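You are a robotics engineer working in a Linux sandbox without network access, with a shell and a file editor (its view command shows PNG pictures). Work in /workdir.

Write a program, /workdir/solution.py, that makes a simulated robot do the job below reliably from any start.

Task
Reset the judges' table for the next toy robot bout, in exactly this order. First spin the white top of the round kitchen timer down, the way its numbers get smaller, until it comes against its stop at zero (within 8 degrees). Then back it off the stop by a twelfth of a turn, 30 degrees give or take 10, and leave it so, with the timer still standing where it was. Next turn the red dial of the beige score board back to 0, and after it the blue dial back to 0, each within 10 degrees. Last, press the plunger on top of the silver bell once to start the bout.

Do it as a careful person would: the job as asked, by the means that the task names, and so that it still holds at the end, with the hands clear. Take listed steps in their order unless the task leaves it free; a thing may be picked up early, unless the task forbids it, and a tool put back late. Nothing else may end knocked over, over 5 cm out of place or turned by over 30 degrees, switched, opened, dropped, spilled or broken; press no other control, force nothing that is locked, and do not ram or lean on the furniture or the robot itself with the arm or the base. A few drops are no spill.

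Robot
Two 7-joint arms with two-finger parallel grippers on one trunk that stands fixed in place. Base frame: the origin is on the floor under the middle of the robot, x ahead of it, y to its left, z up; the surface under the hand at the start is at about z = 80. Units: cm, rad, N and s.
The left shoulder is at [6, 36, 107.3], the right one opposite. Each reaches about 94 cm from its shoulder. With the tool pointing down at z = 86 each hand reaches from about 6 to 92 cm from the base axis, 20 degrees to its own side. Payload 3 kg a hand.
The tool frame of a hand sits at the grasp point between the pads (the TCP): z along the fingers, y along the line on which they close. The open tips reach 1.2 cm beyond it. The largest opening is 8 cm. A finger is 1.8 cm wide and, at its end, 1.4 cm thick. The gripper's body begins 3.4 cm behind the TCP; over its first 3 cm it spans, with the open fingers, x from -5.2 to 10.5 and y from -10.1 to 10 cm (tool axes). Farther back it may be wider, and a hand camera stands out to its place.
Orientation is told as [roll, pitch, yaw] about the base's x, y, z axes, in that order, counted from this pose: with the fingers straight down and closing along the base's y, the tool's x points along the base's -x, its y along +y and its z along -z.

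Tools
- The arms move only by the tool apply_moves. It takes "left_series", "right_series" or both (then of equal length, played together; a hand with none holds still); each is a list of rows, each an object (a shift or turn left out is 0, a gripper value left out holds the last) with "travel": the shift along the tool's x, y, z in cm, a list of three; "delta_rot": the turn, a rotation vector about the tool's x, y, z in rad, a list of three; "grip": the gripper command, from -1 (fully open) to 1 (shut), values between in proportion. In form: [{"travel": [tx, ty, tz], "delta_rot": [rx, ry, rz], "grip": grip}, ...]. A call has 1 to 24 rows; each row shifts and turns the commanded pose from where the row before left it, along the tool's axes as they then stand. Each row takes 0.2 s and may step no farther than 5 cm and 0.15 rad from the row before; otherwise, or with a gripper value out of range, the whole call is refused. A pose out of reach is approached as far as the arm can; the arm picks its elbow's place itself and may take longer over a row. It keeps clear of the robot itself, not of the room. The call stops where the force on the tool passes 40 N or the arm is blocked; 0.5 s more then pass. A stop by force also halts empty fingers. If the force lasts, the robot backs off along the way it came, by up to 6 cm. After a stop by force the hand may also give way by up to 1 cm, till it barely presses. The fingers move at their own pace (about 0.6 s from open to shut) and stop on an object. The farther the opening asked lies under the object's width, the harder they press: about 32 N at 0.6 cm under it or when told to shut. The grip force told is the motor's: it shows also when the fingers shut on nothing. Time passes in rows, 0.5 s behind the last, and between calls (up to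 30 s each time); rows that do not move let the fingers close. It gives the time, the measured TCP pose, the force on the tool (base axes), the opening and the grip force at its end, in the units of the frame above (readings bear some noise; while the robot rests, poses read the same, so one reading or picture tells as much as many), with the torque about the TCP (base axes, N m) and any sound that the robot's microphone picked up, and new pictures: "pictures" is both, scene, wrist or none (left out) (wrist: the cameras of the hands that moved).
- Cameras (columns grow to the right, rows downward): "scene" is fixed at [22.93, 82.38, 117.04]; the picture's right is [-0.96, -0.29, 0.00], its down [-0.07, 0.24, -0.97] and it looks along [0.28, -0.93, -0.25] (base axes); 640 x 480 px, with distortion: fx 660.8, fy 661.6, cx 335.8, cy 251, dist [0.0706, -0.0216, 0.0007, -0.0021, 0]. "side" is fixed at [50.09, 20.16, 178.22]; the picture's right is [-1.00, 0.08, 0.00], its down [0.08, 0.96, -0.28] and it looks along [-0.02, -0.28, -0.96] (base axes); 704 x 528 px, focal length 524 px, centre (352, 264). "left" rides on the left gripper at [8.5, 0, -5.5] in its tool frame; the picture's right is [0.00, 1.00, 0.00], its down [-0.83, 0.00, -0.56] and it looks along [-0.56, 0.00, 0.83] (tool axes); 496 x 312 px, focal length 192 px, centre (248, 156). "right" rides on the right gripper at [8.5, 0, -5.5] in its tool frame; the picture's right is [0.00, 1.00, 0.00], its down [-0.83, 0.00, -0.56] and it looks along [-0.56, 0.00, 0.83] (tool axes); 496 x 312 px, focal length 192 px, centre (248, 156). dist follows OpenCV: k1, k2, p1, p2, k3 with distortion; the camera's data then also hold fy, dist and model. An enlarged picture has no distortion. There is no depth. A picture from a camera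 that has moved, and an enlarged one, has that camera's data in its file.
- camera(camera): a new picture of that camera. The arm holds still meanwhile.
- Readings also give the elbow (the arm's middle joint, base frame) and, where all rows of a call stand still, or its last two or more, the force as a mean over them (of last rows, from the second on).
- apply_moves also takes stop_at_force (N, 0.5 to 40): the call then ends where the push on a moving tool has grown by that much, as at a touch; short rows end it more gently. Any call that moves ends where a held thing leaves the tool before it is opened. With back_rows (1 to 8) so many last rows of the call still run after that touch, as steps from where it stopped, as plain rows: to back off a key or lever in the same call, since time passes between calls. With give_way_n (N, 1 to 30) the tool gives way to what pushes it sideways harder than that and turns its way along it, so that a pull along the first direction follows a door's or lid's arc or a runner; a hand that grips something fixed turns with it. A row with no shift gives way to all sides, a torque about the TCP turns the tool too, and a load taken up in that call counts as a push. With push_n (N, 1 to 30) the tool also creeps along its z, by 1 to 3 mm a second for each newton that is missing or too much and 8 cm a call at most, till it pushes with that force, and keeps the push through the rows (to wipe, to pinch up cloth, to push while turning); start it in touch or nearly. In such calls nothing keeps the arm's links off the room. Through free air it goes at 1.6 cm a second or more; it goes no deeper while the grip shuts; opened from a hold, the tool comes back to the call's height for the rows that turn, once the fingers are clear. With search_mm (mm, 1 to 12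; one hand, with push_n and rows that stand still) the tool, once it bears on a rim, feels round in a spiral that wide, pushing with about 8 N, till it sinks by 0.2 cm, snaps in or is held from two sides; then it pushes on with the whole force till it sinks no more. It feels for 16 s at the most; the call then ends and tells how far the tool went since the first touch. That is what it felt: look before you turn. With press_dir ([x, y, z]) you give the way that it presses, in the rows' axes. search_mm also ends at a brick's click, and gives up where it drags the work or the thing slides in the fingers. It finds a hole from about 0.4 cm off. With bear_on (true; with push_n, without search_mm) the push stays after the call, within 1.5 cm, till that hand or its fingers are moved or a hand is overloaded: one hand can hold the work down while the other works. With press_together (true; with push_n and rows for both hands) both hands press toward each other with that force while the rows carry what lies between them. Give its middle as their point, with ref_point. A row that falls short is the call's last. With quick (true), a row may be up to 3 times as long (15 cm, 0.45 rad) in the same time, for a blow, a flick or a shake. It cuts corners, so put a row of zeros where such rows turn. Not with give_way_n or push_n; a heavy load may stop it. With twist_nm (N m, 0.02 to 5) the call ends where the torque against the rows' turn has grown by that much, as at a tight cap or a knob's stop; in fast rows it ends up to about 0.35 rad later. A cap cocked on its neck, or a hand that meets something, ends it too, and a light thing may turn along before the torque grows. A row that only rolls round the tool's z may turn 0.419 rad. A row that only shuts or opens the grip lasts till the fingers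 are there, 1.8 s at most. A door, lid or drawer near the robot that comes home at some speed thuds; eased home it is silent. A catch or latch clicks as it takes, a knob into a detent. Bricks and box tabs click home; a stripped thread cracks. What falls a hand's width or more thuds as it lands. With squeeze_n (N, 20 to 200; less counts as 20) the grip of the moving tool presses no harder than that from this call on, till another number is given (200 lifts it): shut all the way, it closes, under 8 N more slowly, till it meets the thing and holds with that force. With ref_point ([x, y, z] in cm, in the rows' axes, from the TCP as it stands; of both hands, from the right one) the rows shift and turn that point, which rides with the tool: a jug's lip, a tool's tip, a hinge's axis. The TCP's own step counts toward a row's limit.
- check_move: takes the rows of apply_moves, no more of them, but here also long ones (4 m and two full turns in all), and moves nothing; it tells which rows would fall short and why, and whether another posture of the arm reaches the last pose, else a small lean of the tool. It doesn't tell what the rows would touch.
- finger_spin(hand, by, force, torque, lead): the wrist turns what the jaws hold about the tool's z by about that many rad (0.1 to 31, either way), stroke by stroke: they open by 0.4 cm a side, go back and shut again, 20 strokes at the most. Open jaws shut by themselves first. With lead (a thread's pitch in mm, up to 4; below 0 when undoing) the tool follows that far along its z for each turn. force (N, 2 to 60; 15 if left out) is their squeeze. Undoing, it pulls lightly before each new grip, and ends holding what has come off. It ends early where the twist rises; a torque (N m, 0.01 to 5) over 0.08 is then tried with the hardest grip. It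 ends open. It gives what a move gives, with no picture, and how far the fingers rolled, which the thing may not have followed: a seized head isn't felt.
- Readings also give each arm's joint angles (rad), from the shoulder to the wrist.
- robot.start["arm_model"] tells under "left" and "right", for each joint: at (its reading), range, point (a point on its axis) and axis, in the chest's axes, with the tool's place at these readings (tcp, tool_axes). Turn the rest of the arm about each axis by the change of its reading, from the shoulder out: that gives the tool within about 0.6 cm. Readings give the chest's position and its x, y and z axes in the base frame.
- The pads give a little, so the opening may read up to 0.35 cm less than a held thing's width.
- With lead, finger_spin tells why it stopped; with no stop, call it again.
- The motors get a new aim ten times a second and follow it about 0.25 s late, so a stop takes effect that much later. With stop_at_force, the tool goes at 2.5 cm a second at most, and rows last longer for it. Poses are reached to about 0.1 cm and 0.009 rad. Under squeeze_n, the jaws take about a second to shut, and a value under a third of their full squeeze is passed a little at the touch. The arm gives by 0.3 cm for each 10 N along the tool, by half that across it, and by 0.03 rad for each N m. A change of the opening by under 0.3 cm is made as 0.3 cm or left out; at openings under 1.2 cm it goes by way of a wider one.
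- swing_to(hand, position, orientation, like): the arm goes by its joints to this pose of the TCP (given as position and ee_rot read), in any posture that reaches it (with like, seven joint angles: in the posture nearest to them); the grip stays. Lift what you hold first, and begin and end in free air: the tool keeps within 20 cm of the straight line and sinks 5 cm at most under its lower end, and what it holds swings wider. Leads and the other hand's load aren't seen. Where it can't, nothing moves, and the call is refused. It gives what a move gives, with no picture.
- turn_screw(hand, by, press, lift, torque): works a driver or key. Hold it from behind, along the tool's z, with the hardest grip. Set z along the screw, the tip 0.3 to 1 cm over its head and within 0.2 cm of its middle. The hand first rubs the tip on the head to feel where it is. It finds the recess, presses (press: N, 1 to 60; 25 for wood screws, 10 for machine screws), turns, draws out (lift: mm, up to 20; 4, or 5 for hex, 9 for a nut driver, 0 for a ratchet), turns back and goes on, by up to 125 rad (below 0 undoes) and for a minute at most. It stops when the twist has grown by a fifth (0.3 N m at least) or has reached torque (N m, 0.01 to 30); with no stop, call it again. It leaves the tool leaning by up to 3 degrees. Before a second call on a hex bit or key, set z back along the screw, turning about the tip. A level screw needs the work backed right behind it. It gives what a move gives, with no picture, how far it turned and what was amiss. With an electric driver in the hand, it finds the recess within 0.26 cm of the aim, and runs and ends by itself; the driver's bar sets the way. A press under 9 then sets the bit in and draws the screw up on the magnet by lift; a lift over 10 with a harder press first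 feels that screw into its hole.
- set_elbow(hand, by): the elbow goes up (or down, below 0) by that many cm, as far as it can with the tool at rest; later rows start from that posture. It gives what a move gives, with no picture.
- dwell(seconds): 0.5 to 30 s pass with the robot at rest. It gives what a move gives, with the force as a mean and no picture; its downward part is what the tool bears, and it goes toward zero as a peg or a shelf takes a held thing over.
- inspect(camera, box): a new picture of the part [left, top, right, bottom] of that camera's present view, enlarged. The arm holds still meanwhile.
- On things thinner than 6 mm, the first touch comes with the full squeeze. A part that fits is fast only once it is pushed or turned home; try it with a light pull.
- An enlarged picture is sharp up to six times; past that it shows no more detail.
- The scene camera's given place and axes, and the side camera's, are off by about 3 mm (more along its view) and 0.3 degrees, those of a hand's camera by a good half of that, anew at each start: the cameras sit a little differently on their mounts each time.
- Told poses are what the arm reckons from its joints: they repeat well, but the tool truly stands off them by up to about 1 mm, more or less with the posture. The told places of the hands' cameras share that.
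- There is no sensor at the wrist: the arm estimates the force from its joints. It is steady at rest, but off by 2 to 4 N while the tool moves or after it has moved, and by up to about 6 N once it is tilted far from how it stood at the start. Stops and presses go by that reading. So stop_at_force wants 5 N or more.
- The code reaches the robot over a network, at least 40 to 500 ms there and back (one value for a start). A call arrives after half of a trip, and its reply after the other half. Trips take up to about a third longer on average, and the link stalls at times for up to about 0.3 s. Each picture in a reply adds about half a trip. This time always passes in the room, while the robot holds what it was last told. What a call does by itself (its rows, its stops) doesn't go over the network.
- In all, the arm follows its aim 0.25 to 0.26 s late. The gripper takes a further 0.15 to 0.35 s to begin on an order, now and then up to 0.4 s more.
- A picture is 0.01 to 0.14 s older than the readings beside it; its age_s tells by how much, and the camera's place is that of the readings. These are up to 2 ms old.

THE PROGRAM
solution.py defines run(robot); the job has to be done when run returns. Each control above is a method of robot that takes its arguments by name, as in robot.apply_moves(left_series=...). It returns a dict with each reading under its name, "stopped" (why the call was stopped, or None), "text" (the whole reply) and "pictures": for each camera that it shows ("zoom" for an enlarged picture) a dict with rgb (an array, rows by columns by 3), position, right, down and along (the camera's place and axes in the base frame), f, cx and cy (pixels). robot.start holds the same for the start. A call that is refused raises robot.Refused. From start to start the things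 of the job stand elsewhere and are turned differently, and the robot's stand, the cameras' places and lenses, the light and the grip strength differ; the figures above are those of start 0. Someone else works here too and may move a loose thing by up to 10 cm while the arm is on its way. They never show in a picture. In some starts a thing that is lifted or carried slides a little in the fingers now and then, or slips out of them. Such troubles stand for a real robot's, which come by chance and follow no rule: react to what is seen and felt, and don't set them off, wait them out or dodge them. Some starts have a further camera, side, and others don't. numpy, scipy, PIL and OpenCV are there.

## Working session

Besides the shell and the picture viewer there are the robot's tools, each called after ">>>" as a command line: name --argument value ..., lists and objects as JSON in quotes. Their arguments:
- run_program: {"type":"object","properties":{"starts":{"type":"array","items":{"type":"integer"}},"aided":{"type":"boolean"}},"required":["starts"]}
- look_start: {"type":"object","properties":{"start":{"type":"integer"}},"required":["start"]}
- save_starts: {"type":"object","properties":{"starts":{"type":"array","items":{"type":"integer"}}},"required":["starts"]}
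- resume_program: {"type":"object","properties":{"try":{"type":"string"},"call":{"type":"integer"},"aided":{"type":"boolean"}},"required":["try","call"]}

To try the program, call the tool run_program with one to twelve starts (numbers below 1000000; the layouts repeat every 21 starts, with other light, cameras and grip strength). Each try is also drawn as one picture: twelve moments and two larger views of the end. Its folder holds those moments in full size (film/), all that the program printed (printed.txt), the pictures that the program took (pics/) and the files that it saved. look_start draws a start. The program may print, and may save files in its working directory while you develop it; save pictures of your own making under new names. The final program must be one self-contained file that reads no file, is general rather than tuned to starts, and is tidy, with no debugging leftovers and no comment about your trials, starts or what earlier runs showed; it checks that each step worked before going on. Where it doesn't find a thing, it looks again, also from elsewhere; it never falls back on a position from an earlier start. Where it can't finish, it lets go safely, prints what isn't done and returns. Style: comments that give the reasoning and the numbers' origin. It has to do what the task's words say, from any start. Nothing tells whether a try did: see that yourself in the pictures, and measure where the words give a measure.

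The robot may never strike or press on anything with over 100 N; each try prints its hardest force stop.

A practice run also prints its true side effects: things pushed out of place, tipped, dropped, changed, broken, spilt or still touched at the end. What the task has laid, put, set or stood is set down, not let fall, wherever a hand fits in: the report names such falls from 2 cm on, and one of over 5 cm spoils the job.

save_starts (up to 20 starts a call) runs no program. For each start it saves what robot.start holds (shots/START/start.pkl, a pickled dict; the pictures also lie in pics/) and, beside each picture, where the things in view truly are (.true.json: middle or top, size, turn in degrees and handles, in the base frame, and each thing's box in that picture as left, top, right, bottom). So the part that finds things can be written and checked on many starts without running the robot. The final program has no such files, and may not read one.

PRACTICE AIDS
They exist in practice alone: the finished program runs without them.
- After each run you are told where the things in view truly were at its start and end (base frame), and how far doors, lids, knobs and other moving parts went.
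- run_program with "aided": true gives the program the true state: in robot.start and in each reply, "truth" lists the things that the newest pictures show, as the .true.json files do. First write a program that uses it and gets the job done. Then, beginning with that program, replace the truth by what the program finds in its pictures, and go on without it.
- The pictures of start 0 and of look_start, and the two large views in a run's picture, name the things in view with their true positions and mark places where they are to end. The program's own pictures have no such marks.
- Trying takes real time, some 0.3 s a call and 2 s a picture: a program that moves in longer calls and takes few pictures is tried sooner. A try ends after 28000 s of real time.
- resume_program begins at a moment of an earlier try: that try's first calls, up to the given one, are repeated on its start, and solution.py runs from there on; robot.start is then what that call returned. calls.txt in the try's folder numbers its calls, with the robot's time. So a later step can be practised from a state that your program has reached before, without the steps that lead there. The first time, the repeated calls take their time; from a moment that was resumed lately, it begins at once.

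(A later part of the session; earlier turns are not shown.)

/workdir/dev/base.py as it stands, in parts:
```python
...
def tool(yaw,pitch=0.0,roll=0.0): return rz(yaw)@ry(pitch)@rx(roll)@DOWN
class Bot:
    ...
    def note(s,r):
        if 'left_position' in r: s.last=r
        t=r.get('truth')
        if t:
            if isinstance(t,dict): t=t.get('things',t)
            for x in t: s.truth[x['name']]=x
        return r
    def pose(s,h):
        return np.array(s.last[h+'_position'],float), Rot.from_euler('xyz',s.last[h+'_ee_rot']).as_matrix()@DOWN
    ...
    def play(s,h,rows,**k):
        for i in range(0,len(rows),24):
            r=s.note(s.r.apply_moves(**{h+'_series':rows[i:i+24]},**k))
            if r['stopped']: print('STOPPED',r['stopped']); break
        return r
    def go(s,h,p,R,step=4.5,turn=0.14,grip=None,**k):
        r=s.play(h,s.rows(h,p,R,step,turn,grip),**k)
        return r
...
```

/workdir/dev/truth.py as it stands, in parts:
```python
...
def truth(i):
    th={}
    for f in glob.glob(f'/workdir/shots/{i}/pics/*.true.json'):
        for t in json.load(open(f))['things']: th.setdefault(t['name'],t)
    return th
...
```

```bash
cd /workdir; cat > dev/kin.py <<'E'
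from scipy.optimize import least_squares
class Kin:
    def __init__(s,start,h):
        m=start['arm_model'][h]
        s.at=np.array(m['at']); s.lo,s.hi=np.array(m['range']).T
        s.point=np.array(m['point'])+start['chest position']; s.axis=np.array(m['axis']); s.axis/=np.linalg.norm(s.axis,axis=1)[:,None]
        s.tcp=np.array(m['tcp'])+start['chest position']; s.R0=Rot.from_matrix(np.array(m['tool_axes']).T).as_matrix()
    def fk(s,q):
        turns=Rot.from_rotvec(s.axis*(q-s.at)[:,None]).as_matrix()
        R=np.eye(3); t=np.zeros(3); pts=[]
        for T,p in zip(turns,s.point):
            pts.append(R@p+t); t=t+R@(p-T@p); R=R@T
        return R@s.tcp+t,R@s.R0,np.array(pts)
    def ik(s,p,R,seed,margin=0.35):
        def res(q):
            P,Q,pts=s.fk(q)
            room=np.minimum(q-s.lo,s.hi-q)
            return np.r_[(P-p)*3,Rot.from_matrix(Q@R.T).as_rotvec()*100,np.maximum(0,margin-room)*3,0.1*(q-seed)]
        q=least_squares(res,np.clip(seed,s.lo+.01,s.hi-.01),bounds=(s.lo,s.hi)).x
        return q,np.abs(res(q)[:6]).max()
E
cat dev/base.py dev/kin.py > dev/t.py; cat >> dev/t.py <<'E'
np.set_printoptions(precision=2,suppress=True,linewidth=200)
s=pickle.load(open('shots/5/start.pkl','rb')); k=Kin(s,'left')
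print(k.fk(np.array([0.85,-0.503,-1.133,3.03,-0.962,0.56,-0.347]))[:2])
for P in [(33.9,35.2),(39.9,46.2),(35.7,45.4),(30,36),(33.3,2.4),(56.8,-3.2),(45,27)]:
  for seed in [[0,0,0,2.3,0,0.6,0],[0.8,0.3,-1,2.6,0.5,0.6,0],[-0.8,0.3,1,2.6,-0.5,0.6,0],[0.8,-0.3,-1,2.6,-0.8,0.6,0],[-0.8,-0.3,1,2.6,0.8,0.6,0]]:
    t=time.time(); q,e=k.ik(np.array([*P,85.2]),tool(-0.5),np.array(seed,float)); print(P,q,round(e,3),k.fk(q)[2][3],round(time.time()-t,3))
E
python3 dev/t.py
```

```text
(array([33.89, 35.16, 85.86]), array([[-0.54,  0.84, -0.  ],
       [ 0.84,  0.54, -0.  ],
       [ 0.  , -0.  , -1.  ]]))
(33.9, 35.2) [ 1.1  -1.27 -1.57  2.97 -1.52  1.28  0.42] 0.026 [ -0.23  66.68 116.53] 0.048
(33.9, 35.2) [ 1.1  -1.26 -1.57  2.97 -1.51  1.27  0.42] 0.026 [ -0.18  66.57 116.91] 0.043
(33.9, 35.2) [-1.05 -1.26  1.57  2.97  1.51  1.27 -1.37] 0.026 [ -1.87   5.81 116.96] 0.065
(33.9, 35.2) [ 1.1  -1.31 -1.58  2.97 -1.53  1.31  0.42] 0.026 [ -0.38  66.97 115.39] 0.037
(33.9, 35.2) [-1.05 -1.31  1.58  2.97  1.53  1.31 -1.37] 0.026 [ -2.09   5.42 115.43] 0.042
(39.9, 46.2) [ 1.06 -1.04 -1.61  2.75 -1.38  1.07  0.1 ] 0.005 [ -0.33  63.87 123.07] 0.126
(39.9, 46.2) [ 1.06 -0.98 -1.61  2.75 -1.35  1.01  0.09] 0.005 [  0.22  63.01 124.68] 0.087
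(39.9, 46.2) [-1.64 -0.95  1.61  2.75  1.34  0.99 -1.67] 0.005 [ 16.11  10.78 125.42] 0.082
(39.9, 46.2) [ 1.05 -1.11 -1.61  2.74 -1.42  1.14  0.11] 0.005 [ -0.96  64.83 120.92] 0.077
(39.9, 46.2) [-1.64 -1.09  1.61  2.74  1.41  1.12 -1.69] 0.005 [ 16.15   8.43 121.57] 0.091
(35.7, 45.4) [ 0.89 -1.24 -1.59  2.87 -1.49  1.25  0.1 ] 0.016 [ -6.37  64.49 117.35] 0.07
(35.7, 45.4) [ 0.89 -1.22 -1.58  2.87 -1.48  1.23  0.1 ] 0.016 [ -6.2   64.29 118.1 ] 0.053
(35.7, 45.4) [-1.51 -1.21  1.58  2.87  1.48  1.22 -1.72] 0.016 [ 12.36   5.91 118.3 ] 0.069
(35.7, 45.4) [ 0.89 -1.29 -1.59  2.87 -1.51  1.29  0.11] 0.016 [ -6.66  64.82 115.95] 0.043
(35.7, 45.4) [-1.51 -1.28  1.59  2.87  1.51  1.29 -1.72] 0.016 [ 12.28   5.17 116.07] 0.062
(30, 36) [ 0.98 -1.42 -1.6   3.04 -1.56  1.43  0.37] 3.875 [ -4.58  66.56 111.75] 0.023
(30, 36) [ 0.98 -1.42 -1.6   3.04 -1.56  1.43  0.37] 3.875 [ -4.58  66.56 111.75] 0.019
(30, 36) [-0.98 -1.42  1.6   3.04  1.57  1.43 -1.37] 3.89 [ -4.51   5.39 111.73] 0.019
(30, 36) [ 0.98 -1.42 -1.6   3.04 -1.56  1.43  0.37] 3.875 [ -4.58  66.56 111.74] 0.019
(30, 36) [-0.98 -1.42  1.6   3.04  1.57  1.44 -1.37] 3.889 [ -4.52   5.39 111.73] 0.018
(33.3, 2.4) [ 0.49  0.12  0.38  2.62 -0.11  0.41  0.47] 0.0 [ 14.51  27.98 137.78] 0.016
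(33.3, 2.4) [ 1.45  0.13 -0.53  2.62  0.16  0.42  0.27] 0.0 [ 11.51  25.55 137.74] 0.029
(33.3, 2.4) [-0.26  0.25  1.06  2.6  -0.5   0.47  0.75] 0.0 [ 19.14  32.   136.92] 0.025
(33.3, 2.4) [ 1.23  0.11 -0.33  2.62  0.09  0.41  0.32] 0.0 [ 12.27  26.15 137.79] 0.013
(33.3, 2.4) [-0.    0.17  0.84  2.62 -0.3   0.43  0.61] 0.001 [ 16.74  29.87 137.51] 0.062
(56.8, -3.2) [ 0.5   0.58  0.16  1.86 -0.13  0.72  0.24] 0.0 [ 26.39  23.22 129.37] 0.02
(56.8, -3.2) [ 1.13  0.64 -0.51  1.84  0.43  0.77 -0.11] 0.0 [ 20.22  15.4  128.27] 0.032
(56.8, -3.2) [-0.02  0.74  0.75  1.82 -0.66  0.85  0.56] 0.0 [ 31.9   30.83 126.5 ] 0.038
(56.8, -3.2) [ 0.81  0.57 -0.16  1.86  0.13  0.72  0.07] 0.0 [ 23.55  19.55 129.38] 0.027
(56.8, -3.2) [ 0.26  0.62  0.43  1.85 -0.36  0.75  0.38] 0.0 [ 28.74  26.39 128.67] 0.072
(45, 27) [ 0.1   0.04  0.12  2.73 -0.01  0.38 -0.26] 0.004 [ 15.21  34.04 138.56] 0.01
(45, 27) [ 1.17  0.06 -0.91  2.73  0.13  0.38 -0.37] 0.004 [ 14.75  32.11 138.51] 0.026
(45, 27) [-1.25  0.28  1.35  2.69 -0.65  0.47  0.18] 0.001 [ 16.99  43.47 137.12] 0.058
(45, 27) [ 0.96  0.05 -0.72  2.73  0.09  0.38 -0.34] 0.004 [ 14.89  32.7  138.54] 0.016
(45, 27) [-0.81  0.07  1.01  2.73 -0.16  0.38 -0.16] 0.004 [ 15.65  36.06 138.49] 0.065
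```

```bash
cd /workdir; cat dev/base.py dev/kin.py > solution.py; cat >> solution.py <<'E'
def run(robot):
    b=Bot(robot); h='left'; k=Kin(robot.start,h)
    def now():
        b.note(robot.camera(camera='left')); return b.truth['dial']['now']
    def stroke(deg,pitch,push,yaw0):
        now(); T=np.array(b.truth['dial']['pivot'])
        R=tool(yaw0,pitch)
        b.go(h,[T[0],T[1],91],R)
        b.go(h,[T[0],T[1],85.2],R,step=2,stop_at_force=10); z0=b.last['left_position'][2]
        r=b.play(h,[{'grip':1}],squeeze_n=200); g=r['left_grip_force']; Fb=r['left_ft_force']
        a0=now(); y0=b.truth['kitchen timer']['yaw']
        n=int(math.ceil(abs(math.radians(deg))/0.145))
        dn=R.T@[0,0,-1.0]; F=[]
        for i in range(2):
            r=b.play(h,[{}]*5,push_n=push,press_dir=list(dn),bear_on=True); F.append(r['left_ft_force'][2])
        r=b.play(h,[{'delta_rot':list(dn*math.radians(deg)/n)}]*n,push_n=push,press_dir=list(dn)); F1=r['left_ft_force']; z=r['left_position'][2]; yaw=r['left_ee_rot'][2]; q=r['left_joint angles']
        r=b.play(h,[{}]*2); F2=r['left_ft_force'][2]
        r=b.play(h,[{'travel':list(-dn*0.4)},{}]); F3=r['left_ft_force'][2]
        r=b.play(h,[{'grip':-1}]); z2=r['left_position'][2]
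        a1=now()
        print(f'{deg} p{pitch} g {g}: d={a1-a0:.1f} hand {math.degrees(yaw0-yaw):.1f} base {b.truth["kitchen timer"]["yaw"]-y0} at {b.truth["kitchen timer"]["centre"][:2]} F {Fb[2]} {F} {F1} {F2} {F3} z {z0} {z} {z2} q {np.round(q[1:6],2)}')
        p,R=b.pose(h); b.go(h,p+[0,0,5],R)
    T=np.array(b.truth['dial']['pivot']); az=math.atan2(T[1]-36,T[0]-6); d=math.hypot(T[1]-36,T[0]-6)
    b.go(h,[T[0],T[1],98],tool(az-0.5,0.35))
    for pitch in [0.35,0.2 if d<33 else 0]:
        stroke(-60,pitch,22,az-0.52); stroke(60,pitch,22,az+0.52)
E
```

```text
(no output)
```

>>> run_program --starts '[5,6,10]' --aided true

```text
start 5: the program ran to its end; ended at 78 s after 53 calls; force stops 0; side effects: none; picture: runs/011_start5/film.png
truly, at the start (base frame, cm): dial middle [33.9, 35.2, 84.8], turned to 119.3 degrees (shut 0.0, open 355.0); red score dial middle [65.6, -14.6, 81.7], turned to 80.0 degrees (shut 0.0, open 200.0); blue score dial middle [65.8, -23.6, 81.7], turned to 40.0 degrees (shut 0.0, open 200.0); bell plunger middle [46.5, -12.3, 86.1], slid to -0.0 (shut 0.0, open 0.6); trophy cup middle [62.7, 13.6, 85.3], turned -98.0 degrees; blue armour brick middle [62.7, 30.7, 84.2], turned 12.0 degrees; white flipper toy robot middle [66.8, 31.5, 81.9], turned 12.0 degrees; grey scoop of the white robot middle [68.4, 31.9, 82.4], turned to -0.0 degrees (shut 0.0, open 70.0); white flipper toy robot rear wheels middle [63.1, 30.8, 81.1], turned to -0.0 degrees (shut 0.0, open 360.0); white flipper toy robot front wheels middle [67.4, 31.7, 81.1], turned to -0.0 degrees (shut 0.0, open 360.0); bout bell middle [46.5, -12.3, 82.6], turned -88.0 degrees; sponge middle [80.6, 34.7, 81.6]; index card middle [80.2,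 -18.3, 80.0], turned -85.0 degrees; rubber stamp middle [93.6, 1.1, 83.8], turned -80.0 degrees; kitchen timer middle [33.9, 35.2, 81.7], turned 117.0 degrees; marker pen middle [87.9, -7.6, 80.9], turned -6.0 degrees
truly, at the end (base frame, cm): dial middle [34.6, 35.3, 84.8], turned to 102.6 degrees (shut 0.0, open 355.0); red score dial middle [65.6, -14.6, 81.7], turned to 80.0 degrees (shut 0.0, open 200.0); blue score dial middle [65.8, -23.6, 81.7], turned to 40.0 degrees (shut 0.0, open 200.0); bell plunger middle [46.5, -12.3, 86.1], slid to -0.0 (shut 0.0, open 0.6); kitchen timer middle [34.6, 35.3, 81.7], turned 101.0 degrees; blue armour brick middle [62.7, 30.7, 84.2], turned 12.0 degrees; white flipper toy robot rear wheels middle [63.1, 30.8, 81.1], turned to -0.0 degrees (shut 0.0, open 360.0); white flipper toy robot middle [66.8, 31.5, 81.9], turned 12.0 degrees; grey scoop of the white robot middle [68.4, 31.9, 82.4], turned to -0.0 degrees (shut 0.0, open 70.0); bout bell middle [46.5, -12.3, 82.6], turned -88.0 degrees; trophy cup middle [62.7, 13.6, 85.3], turned -98.0 degrees; index card middle [80.2, -18.3, 80.0], turned -85.0 degrees
truly, parts that move: dial turns from 0 (shut) to 355 (open) degrees: 119.3 at the start, 61.8 to 119.3 on the way, 102.6 at the end; red score dial turns from 0 (shut) to 200 (open) degrees: 80 at the start, 80 to 80 on the way, 80 at the end; blue score dial turns from 0 (shut) to 200 (open) degrees: 40 at the start, 40 to 40 on the way, 40 at the end; bell plunger slides from 0 (shut) to 6 (open) mm: -0 at the start, -0 to -0 on the way, -0 at the end; grey scoop of the white robot turns from 0 (shut) to 70 (open) degrees: -0 at the start, -0 to -0 on the way, -0 at the end; white flipper toy robot rear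 wheels turns from 0 (shut) to 360 (open) degrees: -0 at the start, -0 to -0 on the way, -0 at the end; white flipper toy robot front wheels turns from 0 (shut) to 360 (open) degrees: -0 at the start, -0 to -0 on the way, -0 at the end
-60 p0.35 g 41.2: d=-45.1 hand -59.9 base 14.0 at [34.1, 35.2] F 0.5 [13.9, 22.6] [3.1, -2.1, 17.8] 16.9 10.2 z 85.2 85.14 85.12 q [-0.13 -0.06  2.88  0.22  0.72]
60 p0.35 g 40.9: d=41.2 hand 60.0 base -19.0 at [34.2, 35.2] F 0.7 [20.0, 21.5] [1.8, -0.8, 23.8] 23.4 11.2 z 85.26 85.14 85.11 q [-0.13  0.    2.88 -0.23  0.72]
-60 p0.2 g 41.0: d=-50.8 hand -59.7 base 8.0 at [34.5, 35.2] F 1.4 [27.1, 25.1] [1.9, -6.0, 20.7] 21.2 9.5 z 85.2 85.16 85.15 q [-0.2  -0.03  2.97  0.16  0.54]
60 p0.2 g 40.8: d=41.0 hand 60.1 base -19.0 at [34.6, 35.3] F -0.9 [29.2, 21.8] [-0.2, 0.5, 21.8] 14.4 8.2 z 85.21 85.04 85.05 q [-0.18 -0.03  2.96 -0.2   0.55]

start 6: the program ran to its end; ended at 82 s after 53 calls; force stops 0; side effects: none; picture: runs/011_start6/film.png
truly, at the start (base frame, cm): dial middle [39.9, 46.2, 84.8], turned to 119.2 degrees (shut 0.0, open 355.0); red score dial middle [67.7, -1.7, 81.7], turned to 80.0 degrees (shut 0.0, open 200.0); blue score dial middle [68.5, -10.7, 81.7], turned to 40.0 degrees (shut 0.0, open 200.0); bell plunger middle [48.5, -0.7, 86.1], slid to -0.0 (shut 0.0, open 0.6); trophy cup middle [63.1, 24.0, 85.3], turned -94.0 degrees; blue armour brick middle [61.8, 43.3, 84.2], turned 16.0 degrees; white flipper toy robot middle [65.7, 44.4, 81.9], turned 16.0 degrees; grey scoop of the white robot middle [67.4, 44.8, 82.4], turned to -0.0 degrees (shut 0.0, open 70.0); white flipper toy robot rear wheels middle [62.2, 43.4, 81.1], turned to -0.0 degrees (shut 0.0, open 360.0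); index card middle [82.5, -4.4, 80.0], turned -81.0 degrees; sponge middle [79.3, 48.5, 81.6]; kitchen timer middle [39.9, 46.2, 81.7], turned 30.0 degrees; bout bell middle [48.5, -0.7, 82.6], turned -84.0 degrees; ink pad middle [97.2, -6.0, 80.8], turned -84.0 degrees; marker pen middle [89.4, 6.8, 80.9], turned -2.0 degrees; rubber stamp middle [94.6, 15.9, 83.8], turned -76.0 degrees
truly, at the end (base frame, cm): dial middle [40.8, 46.3, 84.8], turned to 102.0 degrees (shut 0.0, open 355.0); red score dial middle [67.7, -1.7, 81.7], turned to 80.0 degrees (shut 0.0, open 200.0); blue score dial middle [68.5, -10.7, 81.7], turned to 40.0 degrees (shut 0.0, open 200.0); bell plunger middle [48.5, -0.7, 86.1], slid to -0.0 (shut 0.0, open 0.6); kitchen timer middle [40.8, 46.3, 81.7], turned 17.0 degrees; blue armour brick middle [61.8, 43.3, 84.2], turned 16.0 degrees; white flipper toy robot rear wheels middle [62.2, 43.4, 81.1], turned to -0.0 degrees (shut 0.0, open 360.0); white flipper toy robot middle [65.7, 44.4, 81.9], turned 16.0 degrees; white flipper toy robot front wheels middle [66.4, 44.6, 81.1], turned to -0.0 degrees (shut 0.0, open 360.0); grey scoop of the white robot middle [67.4, 44.8, 82.4], turned to -0.0 degrees (shut 0.0, open 70.0); trophy cup middle [63.1, 24.0, 85.3], turned -94.0 degrees; index card middle [82.5, -4.4, 80.0], turned -81.0 degrees; bout bell middle [48.5, -0.7, 82.6], turned -84.0 degrees; ink pad middle [97.2, -6.0, 80.8], turned -84.0 degrees; marker pen middle [89.4, 6.8, 80.9], turned -2.0 degrees
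truly, parts that move: dial turns from 0 (shut) to 355 (open) degrees: 119.2 at the start, 49.4 to 119.2 on the way, 102 at the end; red score dial turns from 0 (shut) to 200 (open) degrees: 80 at the start, 80 to 80 on the way, 80 at the end; blue score dial turns from 0 (shut) to 200 (open) degrees: 40 at the start, 40 to 40 on the way, 40 at the end; bell plunger slides from 0 (shut) to 6 (open) mm: -0 at the start, -0 to -0 on the way, -0 at the end; grey scoop of the white robot turns from 0 (shut) to 70 (open) degrees: -0 at the start, -0 to -0 on the way, -0 at the end; white flipper toy robot rear wheels turns from 0 (shut) to 360 (open) degrees: -0 at the start, -0 to -0 on the way, -0 at the end; white flipper toy robot front wheels turns from 0 (shut) to 360 (open) degrees: -0 at the start, -0 to -0 on the way, -0 at the end
-60 p0.35 g 43.9: d=-55.1 hand -59.6 base 5.0 at [40.2, 46.2] F -0.4 [18.7, 17.8] [5.6, -1.1, 17.1] 17.9 12.9 z 85.22 85.1 85.07 q [ 0.05 -0.21  2.65  0.23  0.76]
60 p0.35 g 43.9: d=44.1 hand 60.1 base -16.0 at [40.4, 46.1] F -0.9 [16.7, 25.6] [0.6, 0.0, 19.3] 14.9 10.3 z 85.22 85.11 85.1 q [ 0.05 -0.16  2.64 -0.21  0.77]
-60 p0 g 44.1: d=-55.7 hand -59.6 base 5.0 at [40.6, 46.2] F -2.4 [29.2, 25.6] [-3.5, 0.9, 32.8] 23.6 13.4 z 85.27 85.2 85.19 q [-0.05 -0.21  2.85 -0.08  0.34]
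60 p0 g 44.3: d=52.6 hand 59.8 base -7.0 at [40.8, 46.3] F -0.3 [26.3, 28.0] [5.5, 3.7, 17.7] 15.3 10.7 z 85.09 84.99 84.96 q [-0.04 -0.22  2.84  0.    0.34]

start 10: the program ran to its end; ended at 70 s after 53 calls; force stops 0; side effects: none; picture: runs/011_start10/film.png
truly, at the start (base frame, cm): dial middle [33.3, 2.4, 84.8], turned to 119.3 degrees (shut 0.0, open 355.0); red score dial middle [66.8, -19.0, 81.7], turned to 80.0 degrees (shut 0.0, open 200.0); blue score dial middle [66.4, -28.0, 81.7], turned to 40.0 degrees (shut 0.0, open 200.0); bell plunger middle [47.8, -15.7, 86.1], slid to -0.0 (shut 0.0, open 0.6); trophy cup middle [65.2, -0.3, 85.3], turned -101.0 degrees; blue armour brick middle [66.4, 26.3, 84.2], turned 9.0 degrees; grey scoop of the white robot middle [72.1, 27.2, 82.4], turned to -0.0 degrees (shut 0.0, open 70.0); white flipper toy robot middle [70.5, 27.0, 81.9], turned 9.0 degrees; white flipper toy robot rear wheels middle [66.8, 26.4, 81.1], turned to -0.0 degrees (shut 0.0, open 360.0); white flipper toy robot front wheels middle [71.2, 27.1, 81.1], turned to -0.0 degrees (shut 0.0, open 360.0); bout bell middle [47.8, -15.7, 82.6], turned -91.0 degrees; sponge middle [84.4, 29.4, 81.6]; rubber stamp middle [95.6, -4.9, 83.8], turned -83.0 degrees; marker pen middle [89.4, -13.2, 80.9], turned -9.0 degrees; kitchen timer middle [33.3, 2.4, 81.7], turned -3.0 degrees
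truly, at the end (base frame, cm): dial middle [33.5, 2.1, 84.8], turned to 121.4 degrees (shut 0.0, open 355.0); red score dial middle [66.8, -19.0, 81.7], turned to 80.0 degrees (shut 0.0, open 200.0); blue score dial middle [66.4, -28.0, 81.7], turned to 40.0 degrees (shut 0.0, open 200.0); bell plunger middle [47.8, -15.7, 86.1], slid to -0.0 (shut 0.0, open 0.6); kitchen timer middle [33.5, 2.1, 81.7], turned -4.0 degrees; bout bell middle [47.8, -15.7, 82.6], turned -91.0 degrees; trophy cup middle [65.2, -0.3, 85.3], turned -101.0 degrees; blue armour brick middle [66.4, 26.3, 84.2], turned 9.0 degrees; white flipper toy robot rear wheels middle [66.8, 26.4, 81.1], turned to -0.0 degrees (shut 0.0, open 360.0); white flipper toy robot middle [70.5, 27.0, 81.9], turned 9.0 degrees
truly, parts that move: dial turns from 0 (shut) to 355 (open) degrees: 119.3 at the start, 63.8 to 121.8 on the way, 121.4 at the end; red score dial turns from 0 (shut) to 200 (open) degrees: 80 at the start, 80 to 80 on the way, 80 at the end; blue score dial turns from 0 (shut) to 200 (open) degrees: 40 at the start, 40 to 40 on the way, 40 at the end; bell plunger slides from 0 (shut) to 6 (open) mm: -0 at the start, -0 to -0 on the way, -0 at the end; grey scoop of the white robot turns from 0 (shut) to 70 (open) degrees: -0 at the start, -0 to -0 on the way, -0 at the end; white flipper toy robot rear wheels turns from 0 (shut) to 360 (open) degrees: -0 at the start, -0 to -0 on the way, -0 at the end; white flipper toy robot front wheels turns from 0 (shut) to 360 (open) degrees: -0 at the start, -0 to -0 on the way, -0 at the end
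-60 p0.35 g 21.9: d=-54.2 hand -59.8 base 3.0 at [33.4, 2.3] F 0.3 [20.6, 22.6] [-3.1, -0.4, 17.9] 17.2 8.0 z 85.2 84.92 84.93 q [0.23 0.29 2.4  0.12 0.83]
60 p0.35 g 21.5: d=57.7 hand 59.7 base -3.0 at [33.5, 2.3] F 0.0 [20.4, 22.8] [0.5, 5.5, 21.5] 22.6 11.9 z 85.13 84.99 84.96 q [ 0.24  0.35  2.38 -0.32  0.87]
-60 p0 g 22.0: d=-56.1 hand -59.7 base 2.0 at [33.5, 2.2] F -0.2 [19.4, 23.5] [-0.4, 4.0, 22.3] 22.6 11.7 z 85.18 84.86 84.81 q [ 0.13  0.21  2.61 -0.07  0.4 ]
60 p0 g 21.7: d=57.3 hand 59.6 base -3.0 at [33.5, 2.1] F 0.5 [20.4, 22.8] [-0.2, 4.2, 23.1] 22.6 9.6 z 85.17 85.03 84.95 q [ 0.13  0.36  2.61 -0.11  0.41]
```

```bash
cd /workdir; cat dev/base.py dev/kin.py > solution.py; cat >> solution.py <<'E'
def run(robot):
    b=Bot(robot); h='left'; k=Kin(robot.start,h)
    def now():
        b.note(robot.camera(camera='left')); return b.truth['dial']['now']
    def stroke(deg,pitch,yaw0,mode,push,sq,per,give=None):
        now(); T=np.array(b.truth['dial']['pivot'])
        R=tool(yaw0,pitch)
        b.go(h,[T[0],T[1],90],R)
        b.go(h,[T[0],T[1],85.25],R,step=2,stop_at_force=10); z0=b.last['left_position'][2]
        r=b.play(h,[{'grip':1}],squeeze_n=sq); g=r['left_grip_force']; Fb=np.array(r['left_ft_force'])
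        a0=now(); y0=b.truth['kitchen timer']['yaw']; c0=np.array(b.truth['kitchen timer']['centre'])
        n=int(math.ceil(abs(math.radians(deg))/per))
        dn=R.T@[0,0,-1.0]
        r=b.play(h,[{'travel':list(dn*0.25)}]*2+[{}]*2); F0=np.array(r['left_mean force'])-Fb; d=0.5
        for i in range(2):
            e=(push-F0[2])*0.025; d+=e
            r=b.play(h,[{'travel':list(dn*e)}]+[{}]*2); F0=np.array(r['left_mean force'])-Fb
        kw={}
        if mode=='push': kw=dict(push_n=push,press_dir=list(dn))
        if give: kw['give_way_n']=give
        r=b.play(h,[{'delta_rot':list(dn*math.radians(deg)/n)}]*n,**kw); F1=r['left_ft_force']-Fb; z=r['left_position'][2]; yaw=r['left_ee_rot'][2]
        r=b.play(h,[{'travel':list(-dn*0.6)},{},{'grip':-1}]); z2=r['left_position'][2]
        a1=now()
        print(f'{deg} {mode} {push} g{g} per{per} gw{give}: d={a1-a0:.0f} hand {math.degrees(yaw0-yaw):.0f} base {b.truth["kitchen timer"]["yaw"]-y0:.0f} by {np.round(b.truth["kitchen timer"]["centre"]-c0,1)[:2]} d {d:.2f} F {np.round(F0)} {np.round(F1)} z {z}')
        p,R=b.pose(h); b.go(h,p+[0,0,4],R)
    T=np.array(b.truth['dial']['pivot']); az=math.atan2(T[1]-36,T[0]-6); d=math.hypot(T[1]-36,T[0]-6)
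    b.go(h,[T[0],T[1],98],tool(az-0.5,0.3))
    for a in [('pos',22,200,0.145),('pos',28,200,0.145),('pos',22,22,0.145),('pos',28,25,0.145),('pos',22,200,0.05),('push',26,22,0.145),('push',24,200,0.145,3)]:
        stroke(-60,0.3,az-0.52,*a); stroke(60,0.3,az+0.52,*a)
E
```

```text
(no output)
```

>>> run_program --starts '[5]' --aided true

```text
start 5: the program ran to its end; ended at 239 s after 169 calls; force stops 0; side effects: none; picture: runs/012_start5/film.png
truly, at the start (base frame, cm): dial middle [33.9, 35.2, 84.8], turned to 119.3 degrees (shut 0.0, open 355.0); red score dial middle [65.6, -14.6, 81.7], turned to 80.0 degrees (shut 0.0, open 200.0); blue score dial middle [65.8, -23.6, 81.7], turned to 40.0 degrees (shut 0.0, open 200.0); bell plunger middle [46.5, -12.3, 86.1], slid to -0.0 (shut 0.0, open 0.6); trophy cup middle [62.7, 13.6, 85.3], turned -98.0 degrees; blue armour brick middle [62.7, 30.7, 84.2], turned 12.0 degrees; white flipper toy robot middle [66.8, 31.5, 81.9], turned 12.0 degrees; grey scoop of the white robot middle [68.4, 31.9, 82.4], turned to -0.0 degrees (shut 0.0, open 70.0); white flipper toy robot rear wheels middle [63.1, 30.8, 81.1], turned to -0.0 degrees (shut 0.0, open 360.0); white flipper toy robot front wheels middle [67.4, 31.7, 81.1], turned to -0.0 degrees (shut 0.0, open 360.0); bout bell middle [46.5, -12.3, 82.6], turned -88.0 degrees; sponge middle [80.6, 34.7, 81.6]; index card middle [80.2, -18.3, 80.0], turned -85.0 degrees; rubber stamp middle [93.6, 1.1, 83.8], turned -80.0 degrees; kitchen timer middle [33.9, 35.2, 81.7], turned 117.0 degrees; marker pen middle [87.9, -7.6, 80.9], turned -6.0 degrees
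truly, at the end (base frame, cm): dial middle [35.0, 34.9, 84.8], turned to 104.1 degrees (shut 0.0, open 355.0); red score dial middle [65.6, -14.6, 81.7], turned to 80.0 degrees (shut 0.0, open 200.0); blue score dial middle [65.8, -23.6, 81.7], turned to 40.0 degrees (shut 0.0, open 200.0); bell plunger middle [46.5, -12.3, 86.1], slid to -0.0 (shut 0.0, open 0.6); kitchen timer middle [35.0, 34.9, 81.7], turned 101.0 degrees; blue armour brick middle [62.7, 30.7, 84.2], turned 12.0 degrees; white flipper toy robot rear wheels middle [63.1, 30.8, 81.1], turned to -0.0 degrees (shut 0.0, open 360.0); white flipper toy robot middle [66.8, 31.5, 81.9], turned 12.0 degrees; grey scoop of the white robot middle [68.4, 31.9, 82.4], turned to -0.0 degrees (shut 0.0, open 70.0); trophy cup middle [62.7, 13.6, 85.3], turned -98.0 degrees; bout bell middle [46.5, -12.3, 82.6], turned -88.0 degrees; index card middle [80.2, -18.3, 80.0], turned -85.0 degrees
truly, parts that move: dial turns from 0 (shut) to 355 (open) degrees: 119.3 at the start, 51.2 to 119.3 on the way, 104.1 at the end; red score dial turns from 0 (shut) to 200 (open) degrees: 80 at the start, 80 to 80 on the way, 80 at the end; blue score dial turns from 0 (shut) to 200 (open) degrees: 40 at the start, 40 to 40 on the way, 40 at the end; bell plunger slides from 0 (shut) to 6 (open) mm: -0 at the start, -0 to -0 on the way, -0 at the end; grey scoop of the white robot turns from 0 (shut) to 70 (open) degrees: -0 at the start, -0 to -0 on the way, -0 at the end; white flipper toy robot rear wheels turns from 0 (shut) to 360 (open) degrees: -0 at the start, -0 to -0 on the way, -0 at the end; white flipper toy robot front wheels turns from 0 (shut) to 360 (open) degrees: -0 at the start, -0 to -0 on the way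, -0 at the end
-60 pos 22 g41.1 per0.145 gwNone: d=-42 hand -60 base 17 by [0.1 0. ] d 0.67 F [-3. -5. 20.] [ 4. -3. 16.] z 85.18
60 pos 22 g41.1 per0.145 gwNone: d=40 hand 60 base -20 by [ 0.1 -0.1] d 0.72 F [-0. -1. 20.] [-1. -3. 23.] z 85.2
-60 pos 28 g41.4 per0.145 gwNone: d=-50 hand -60 base 9 by [0.1 0. ] d 0.85 F [-2. -2. 23.] [ 3. -1. 22.] z 85.18
60 pos 28 g41.6 per0.145 gwNone: d=47 hand 60 base -13 by [0.1 0. ] d 0.93 F [-0.  2. 24.] [ 2. -2. 26.] z 85.09
-60 pos 22 g20.0 per0.145 gwNone: d=-54 hand -60 base 5 by [0. 0.] d 0.75 F [-7.  2. 22.] [-0. -5. 16.] z 85.13
60 pos 22 g20.3 per0.145 gwNone: d=56 hand 60 base -4 by [0. 0.] d 0.70 F [-5.  0. 19.] [ 0.  1. 16.] z 85.1
-60 pos 28 g24.4 per0.145 gwNone: d=-59 hand -60 base 1 by [ 0.1 -0.1] d 0.92 F [-6.  1. 28.] [-6. -0. 27.] z 85.18
60 pos 28 g24.5 per0.145 gwNone: d=60 hand 60 base -1 by [0.1 0. ] d 0.85 F [-6.  1. 24.] [-6.  2. 23.] z 85.15
-60 pos 22 g40.8 per0.05 gwNone: d=-31 hand -60 base 28 by [0. 0.] d 0.76 F [-3. -1. 19.] [-0.  6. 19.] z 85.05
60 pos 22 g40.8 per0.05 gwNone: d=28 hand 60 base -32 by [0. 0.] d 0.75 F [ 0.  1. 18.] [-3. -0. 21.] z 85.14
-60 push 26 g20.0 per0.145 gwNone: d=-55 hand -60 base 2 by [ 0.  -0.1] d 0.86 F [-8. -1. 25.] [-4. -5. 24.] z 84.92
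60 push 26 g19.9 per0.145 gwNone: d=59 hand 60 base -1 by [0.1 0. ] d 0.88 F [-6.  0. 25.] [-9.  3. 24.] z 85.09
-60 push 24 g40.8 per0.145 gw3: d=-47 hand -60 base 13 by [ 0.2 -0.1] d 0.83 F [-3. -3. 22.] [ 0.  0. 27.] z 85.14
60 push 24 g40.9 per0.145 gw3: d=42 hand 60 base -18 by [ 0.2 -0.1] d 0.80 F [-2.  2. 22.] [-5.  2. 26.] z 85.06
```

```bash
cd /workdir; ls; ls dev; cat dev/base.py; cat dev/kin.py; cat dev/truth.py
```

```text
dev
pics
runs
shots
solution.py
start0
base.py
grid.py
kin.py
m_scene0.png
m_scene1.png
m_side0.png
m_side1.png
t.png
t.py
t2.png
truth.py
import math, pickle, time
import numpy as np, cv2
from scipy.spatial.transform import Rotation as Rot
DOWN = np.diag([-1.0, 1.0, -1.0])
def rz(a): return Rot.from_rotvec([0,0,a]).as_matrix()
def ry(a): return Rot.from_rotvec([0,a,0]).as_matrix()
def rx(a): return Rot.from_rotvec([a,0,0]).as_matrix()
def tool(yaw,pitch=0.0,roll=0.0): return rz(yaw)@ry(pitch)@rx(roll)@DOWN
class Bot:
    def __init__(s,robot):
        s.r=robot; s.last=robot.start; s.truth={}; s.note(robot.start); s.n=0
    def note(s,r):
        if 'left_position' in r: s.last=r
        t=r.get('truth')
        if t:
            if isinstance(t,dict): t=t.get('things',t)
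            for x in t: s.truth[x['name']]=x
        return r
    def pose(s,h):
        return np.array(s.last[h+'_position'],float), Rot.from_euler('xyz',s.last[h+'_ee_rot']).as_matrix()@DOWN
    def rows(s,h,p,R,step=4.5,turn=0.14,grip=None,start=None):
        p0,R0=start or s.pose(h)
        p=np.array(p,float)
        rv=Rot.from_matrix(R0.T@R).as_rotvec()
        n=max(1,int(math.ceil(max(np.linalg.norm(p-p0)/step,np.linalg.norm(rv)/turn))))
        out=[]
        for i in range(n):
            Ri=R0@Rot.from_rotvec(rv*i/n).as_matrix()
            row={'travel':list(map(float,Ri.T@(p-p0)/n)),'delta_rot':list(map(float,rv/n))}
            if grip is not None: row['grip']=grip
            out.append(row)
        return out
    def play(s,h,rows,**k):
        for i in range(0,len(rows),24):
            r=s.note(s.r.apply_moves(**{h+'_series':rows[i:i+24]},**k))
            if r['stopped']: print('STOPPED',r['stopped']); break
        return r
    def go(s,h,p,R,step=4.5,turn=0.14,grip=None,**k):
        r=s.play(h,s.rows(h,p,R,step,turn,grip),**k)
        return r
    def show(s,h,tag=''):
        l=s.last
        print(tag,'t',l['time_s'],l[h+'_position'],l[h+'_ee_rot'],'F',l[h+'_ft_force'],'M',l[h+'_moment'],'open',l[h+'_opening'],l[h+'_grip_force'],'q',l[h+'_joint angles'])
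    def state(s,tag=''):
        r=s.note(s.r.camera(camera='scene'))
        t=s.truth
        print(tag,'t',r.get('time_s'),'dial',t['dial']['now'],'timer',t['kitchen timer']['centre'],t['kitchen timer']['yaw'],t['kitchen timer']['tilt'],'red',t.get('red score dial',{}).get('now'),'blue',t.get('blue score dial',{}).get('now'))
def project(pic,P):
    d=np.asarray(P,float)-pic['position']
    z=d@pic['along']; x=d@pic['right']/z; y=d@pic['down']/z
    if 'dist' in pic:
        k1,k2,p1,p2,k3=pic['dist']; r2=x*x+y*y; g=1+k1*r2+k2*r2*r2+k3*r2**3
        x,y=x*g+2*p1*x*y+p2*(r2+2*x*x), y*g+p1*(r2+2*y*y)+2*p2*x*y
    return np.stack([pic['cx']+pic['f']*x,pic['cy']+pic.get('fy',pic['f'])*y],-1)
def zoom(b,cam,P,half):
    pic=b.note(b.r.camera(camera=cam))['pictures'][cam]
    u,v=project(pic,P); H,W=pic['rgb'].shape[:2]
    box=[int(max(0,u-half)),int(max(0,v-half)),int(min(W,u+half)),int(min(H,v+half))]
    r=b.note(b.r.inspect(camera=cam,box=box))
    z=r['pictures']['zoom']
    print('zoom',cam,box,{k:(v if k!='rgb' else v.shape) for k,v in z.items()})
    return z
from scipy.optimize import least_squares
class Kin:
    def __init__(s,start,h):
        m=start['arm_model'][h]
        s.at=np.array(m['at']); s.lo,s.hi=np.array(m['range']).T
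        s.point=np.array(m['point'])+start['chest position']; s.axis=np.array(m['axis']); s.axis/=np.linalg.norm(s.axis,axis=1)[:,None]
        s.tcp=np.array(m['tcp'])+start['chest position']; s.R0=Rot.from_matrix(np.array(m['tool_axes']).T).as_matrix()
    def fk(s,q):
        turns=Rot.from_rotvec(s.axis*(q-s.at)[:,None]).as_matrix()
        R=np.eye(3); t=np.zeros(3); pts=[]
        for T,p in zip(turns,s.point):
            pts.append(R@p+t); t=t+R@(p-T@p); R=R@T
        return R@s.tcp+t,R@s.R0,np.array(pts)
    def ik(s,p,R,seed,margin=0.35):
        def res(q):
            P,Q,pts=s.fk(q)
            room=np.minimum(q-s.lo,s.hi-q)
            return np.r_[(P-p)*3,Rot.from_matrix(Q@R.T).as_rotvec()*100,np.maximum(0,margin-room)*3,0.1*(q-seed)]
        q=least_squares(res,np.clip(seed,s.lo+.01,s.hi-.01),bounds=(s.lo,s.hi)).x
        return q,np.abs(res(q)[:6]).max()
import json,glob,numpy as np,math
def truth(i):
    th={}
    for f in glob.glob(f'/workdir/shots/{i}/pics/*.true.json'):
        for t in json.load(open(f))['things']: th.setdefault(t['name'],t)
    return th
if __name__=='__main__':
  for i in range(21):
    th=truth(i); r=np.array(th['red score dial']['pivot'][:2]); b=np.array(th['blue score dial']['pivot'][:2])
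    l=(r-b)/np.linalg.norm(r-b); u=np.array([l[1],-l[0]]); up=math.degrees(math.atan2(u[1],u[0]))
    f=lambda n:(np.round([(np.array(th[n]['centre'][:2])-r)@u,(np.array(th[n]['centre'][:2])-r)@l],1),round(th[n]['yaw']-up)) if n in th else None
    d=np.linalg.norm(np.array(th['trophy cup']['centre'][:2])-th['dial']['pivot'][:2]) if 'trophy cup' in th else 0
    print(i,round(np.linalg.norm(r-b),2),round(up,1),'trophy',f('trophy cup'),'timer',f('kitchen timer'),'bell',f('bout bell'),'t-t',round(d,1))
```

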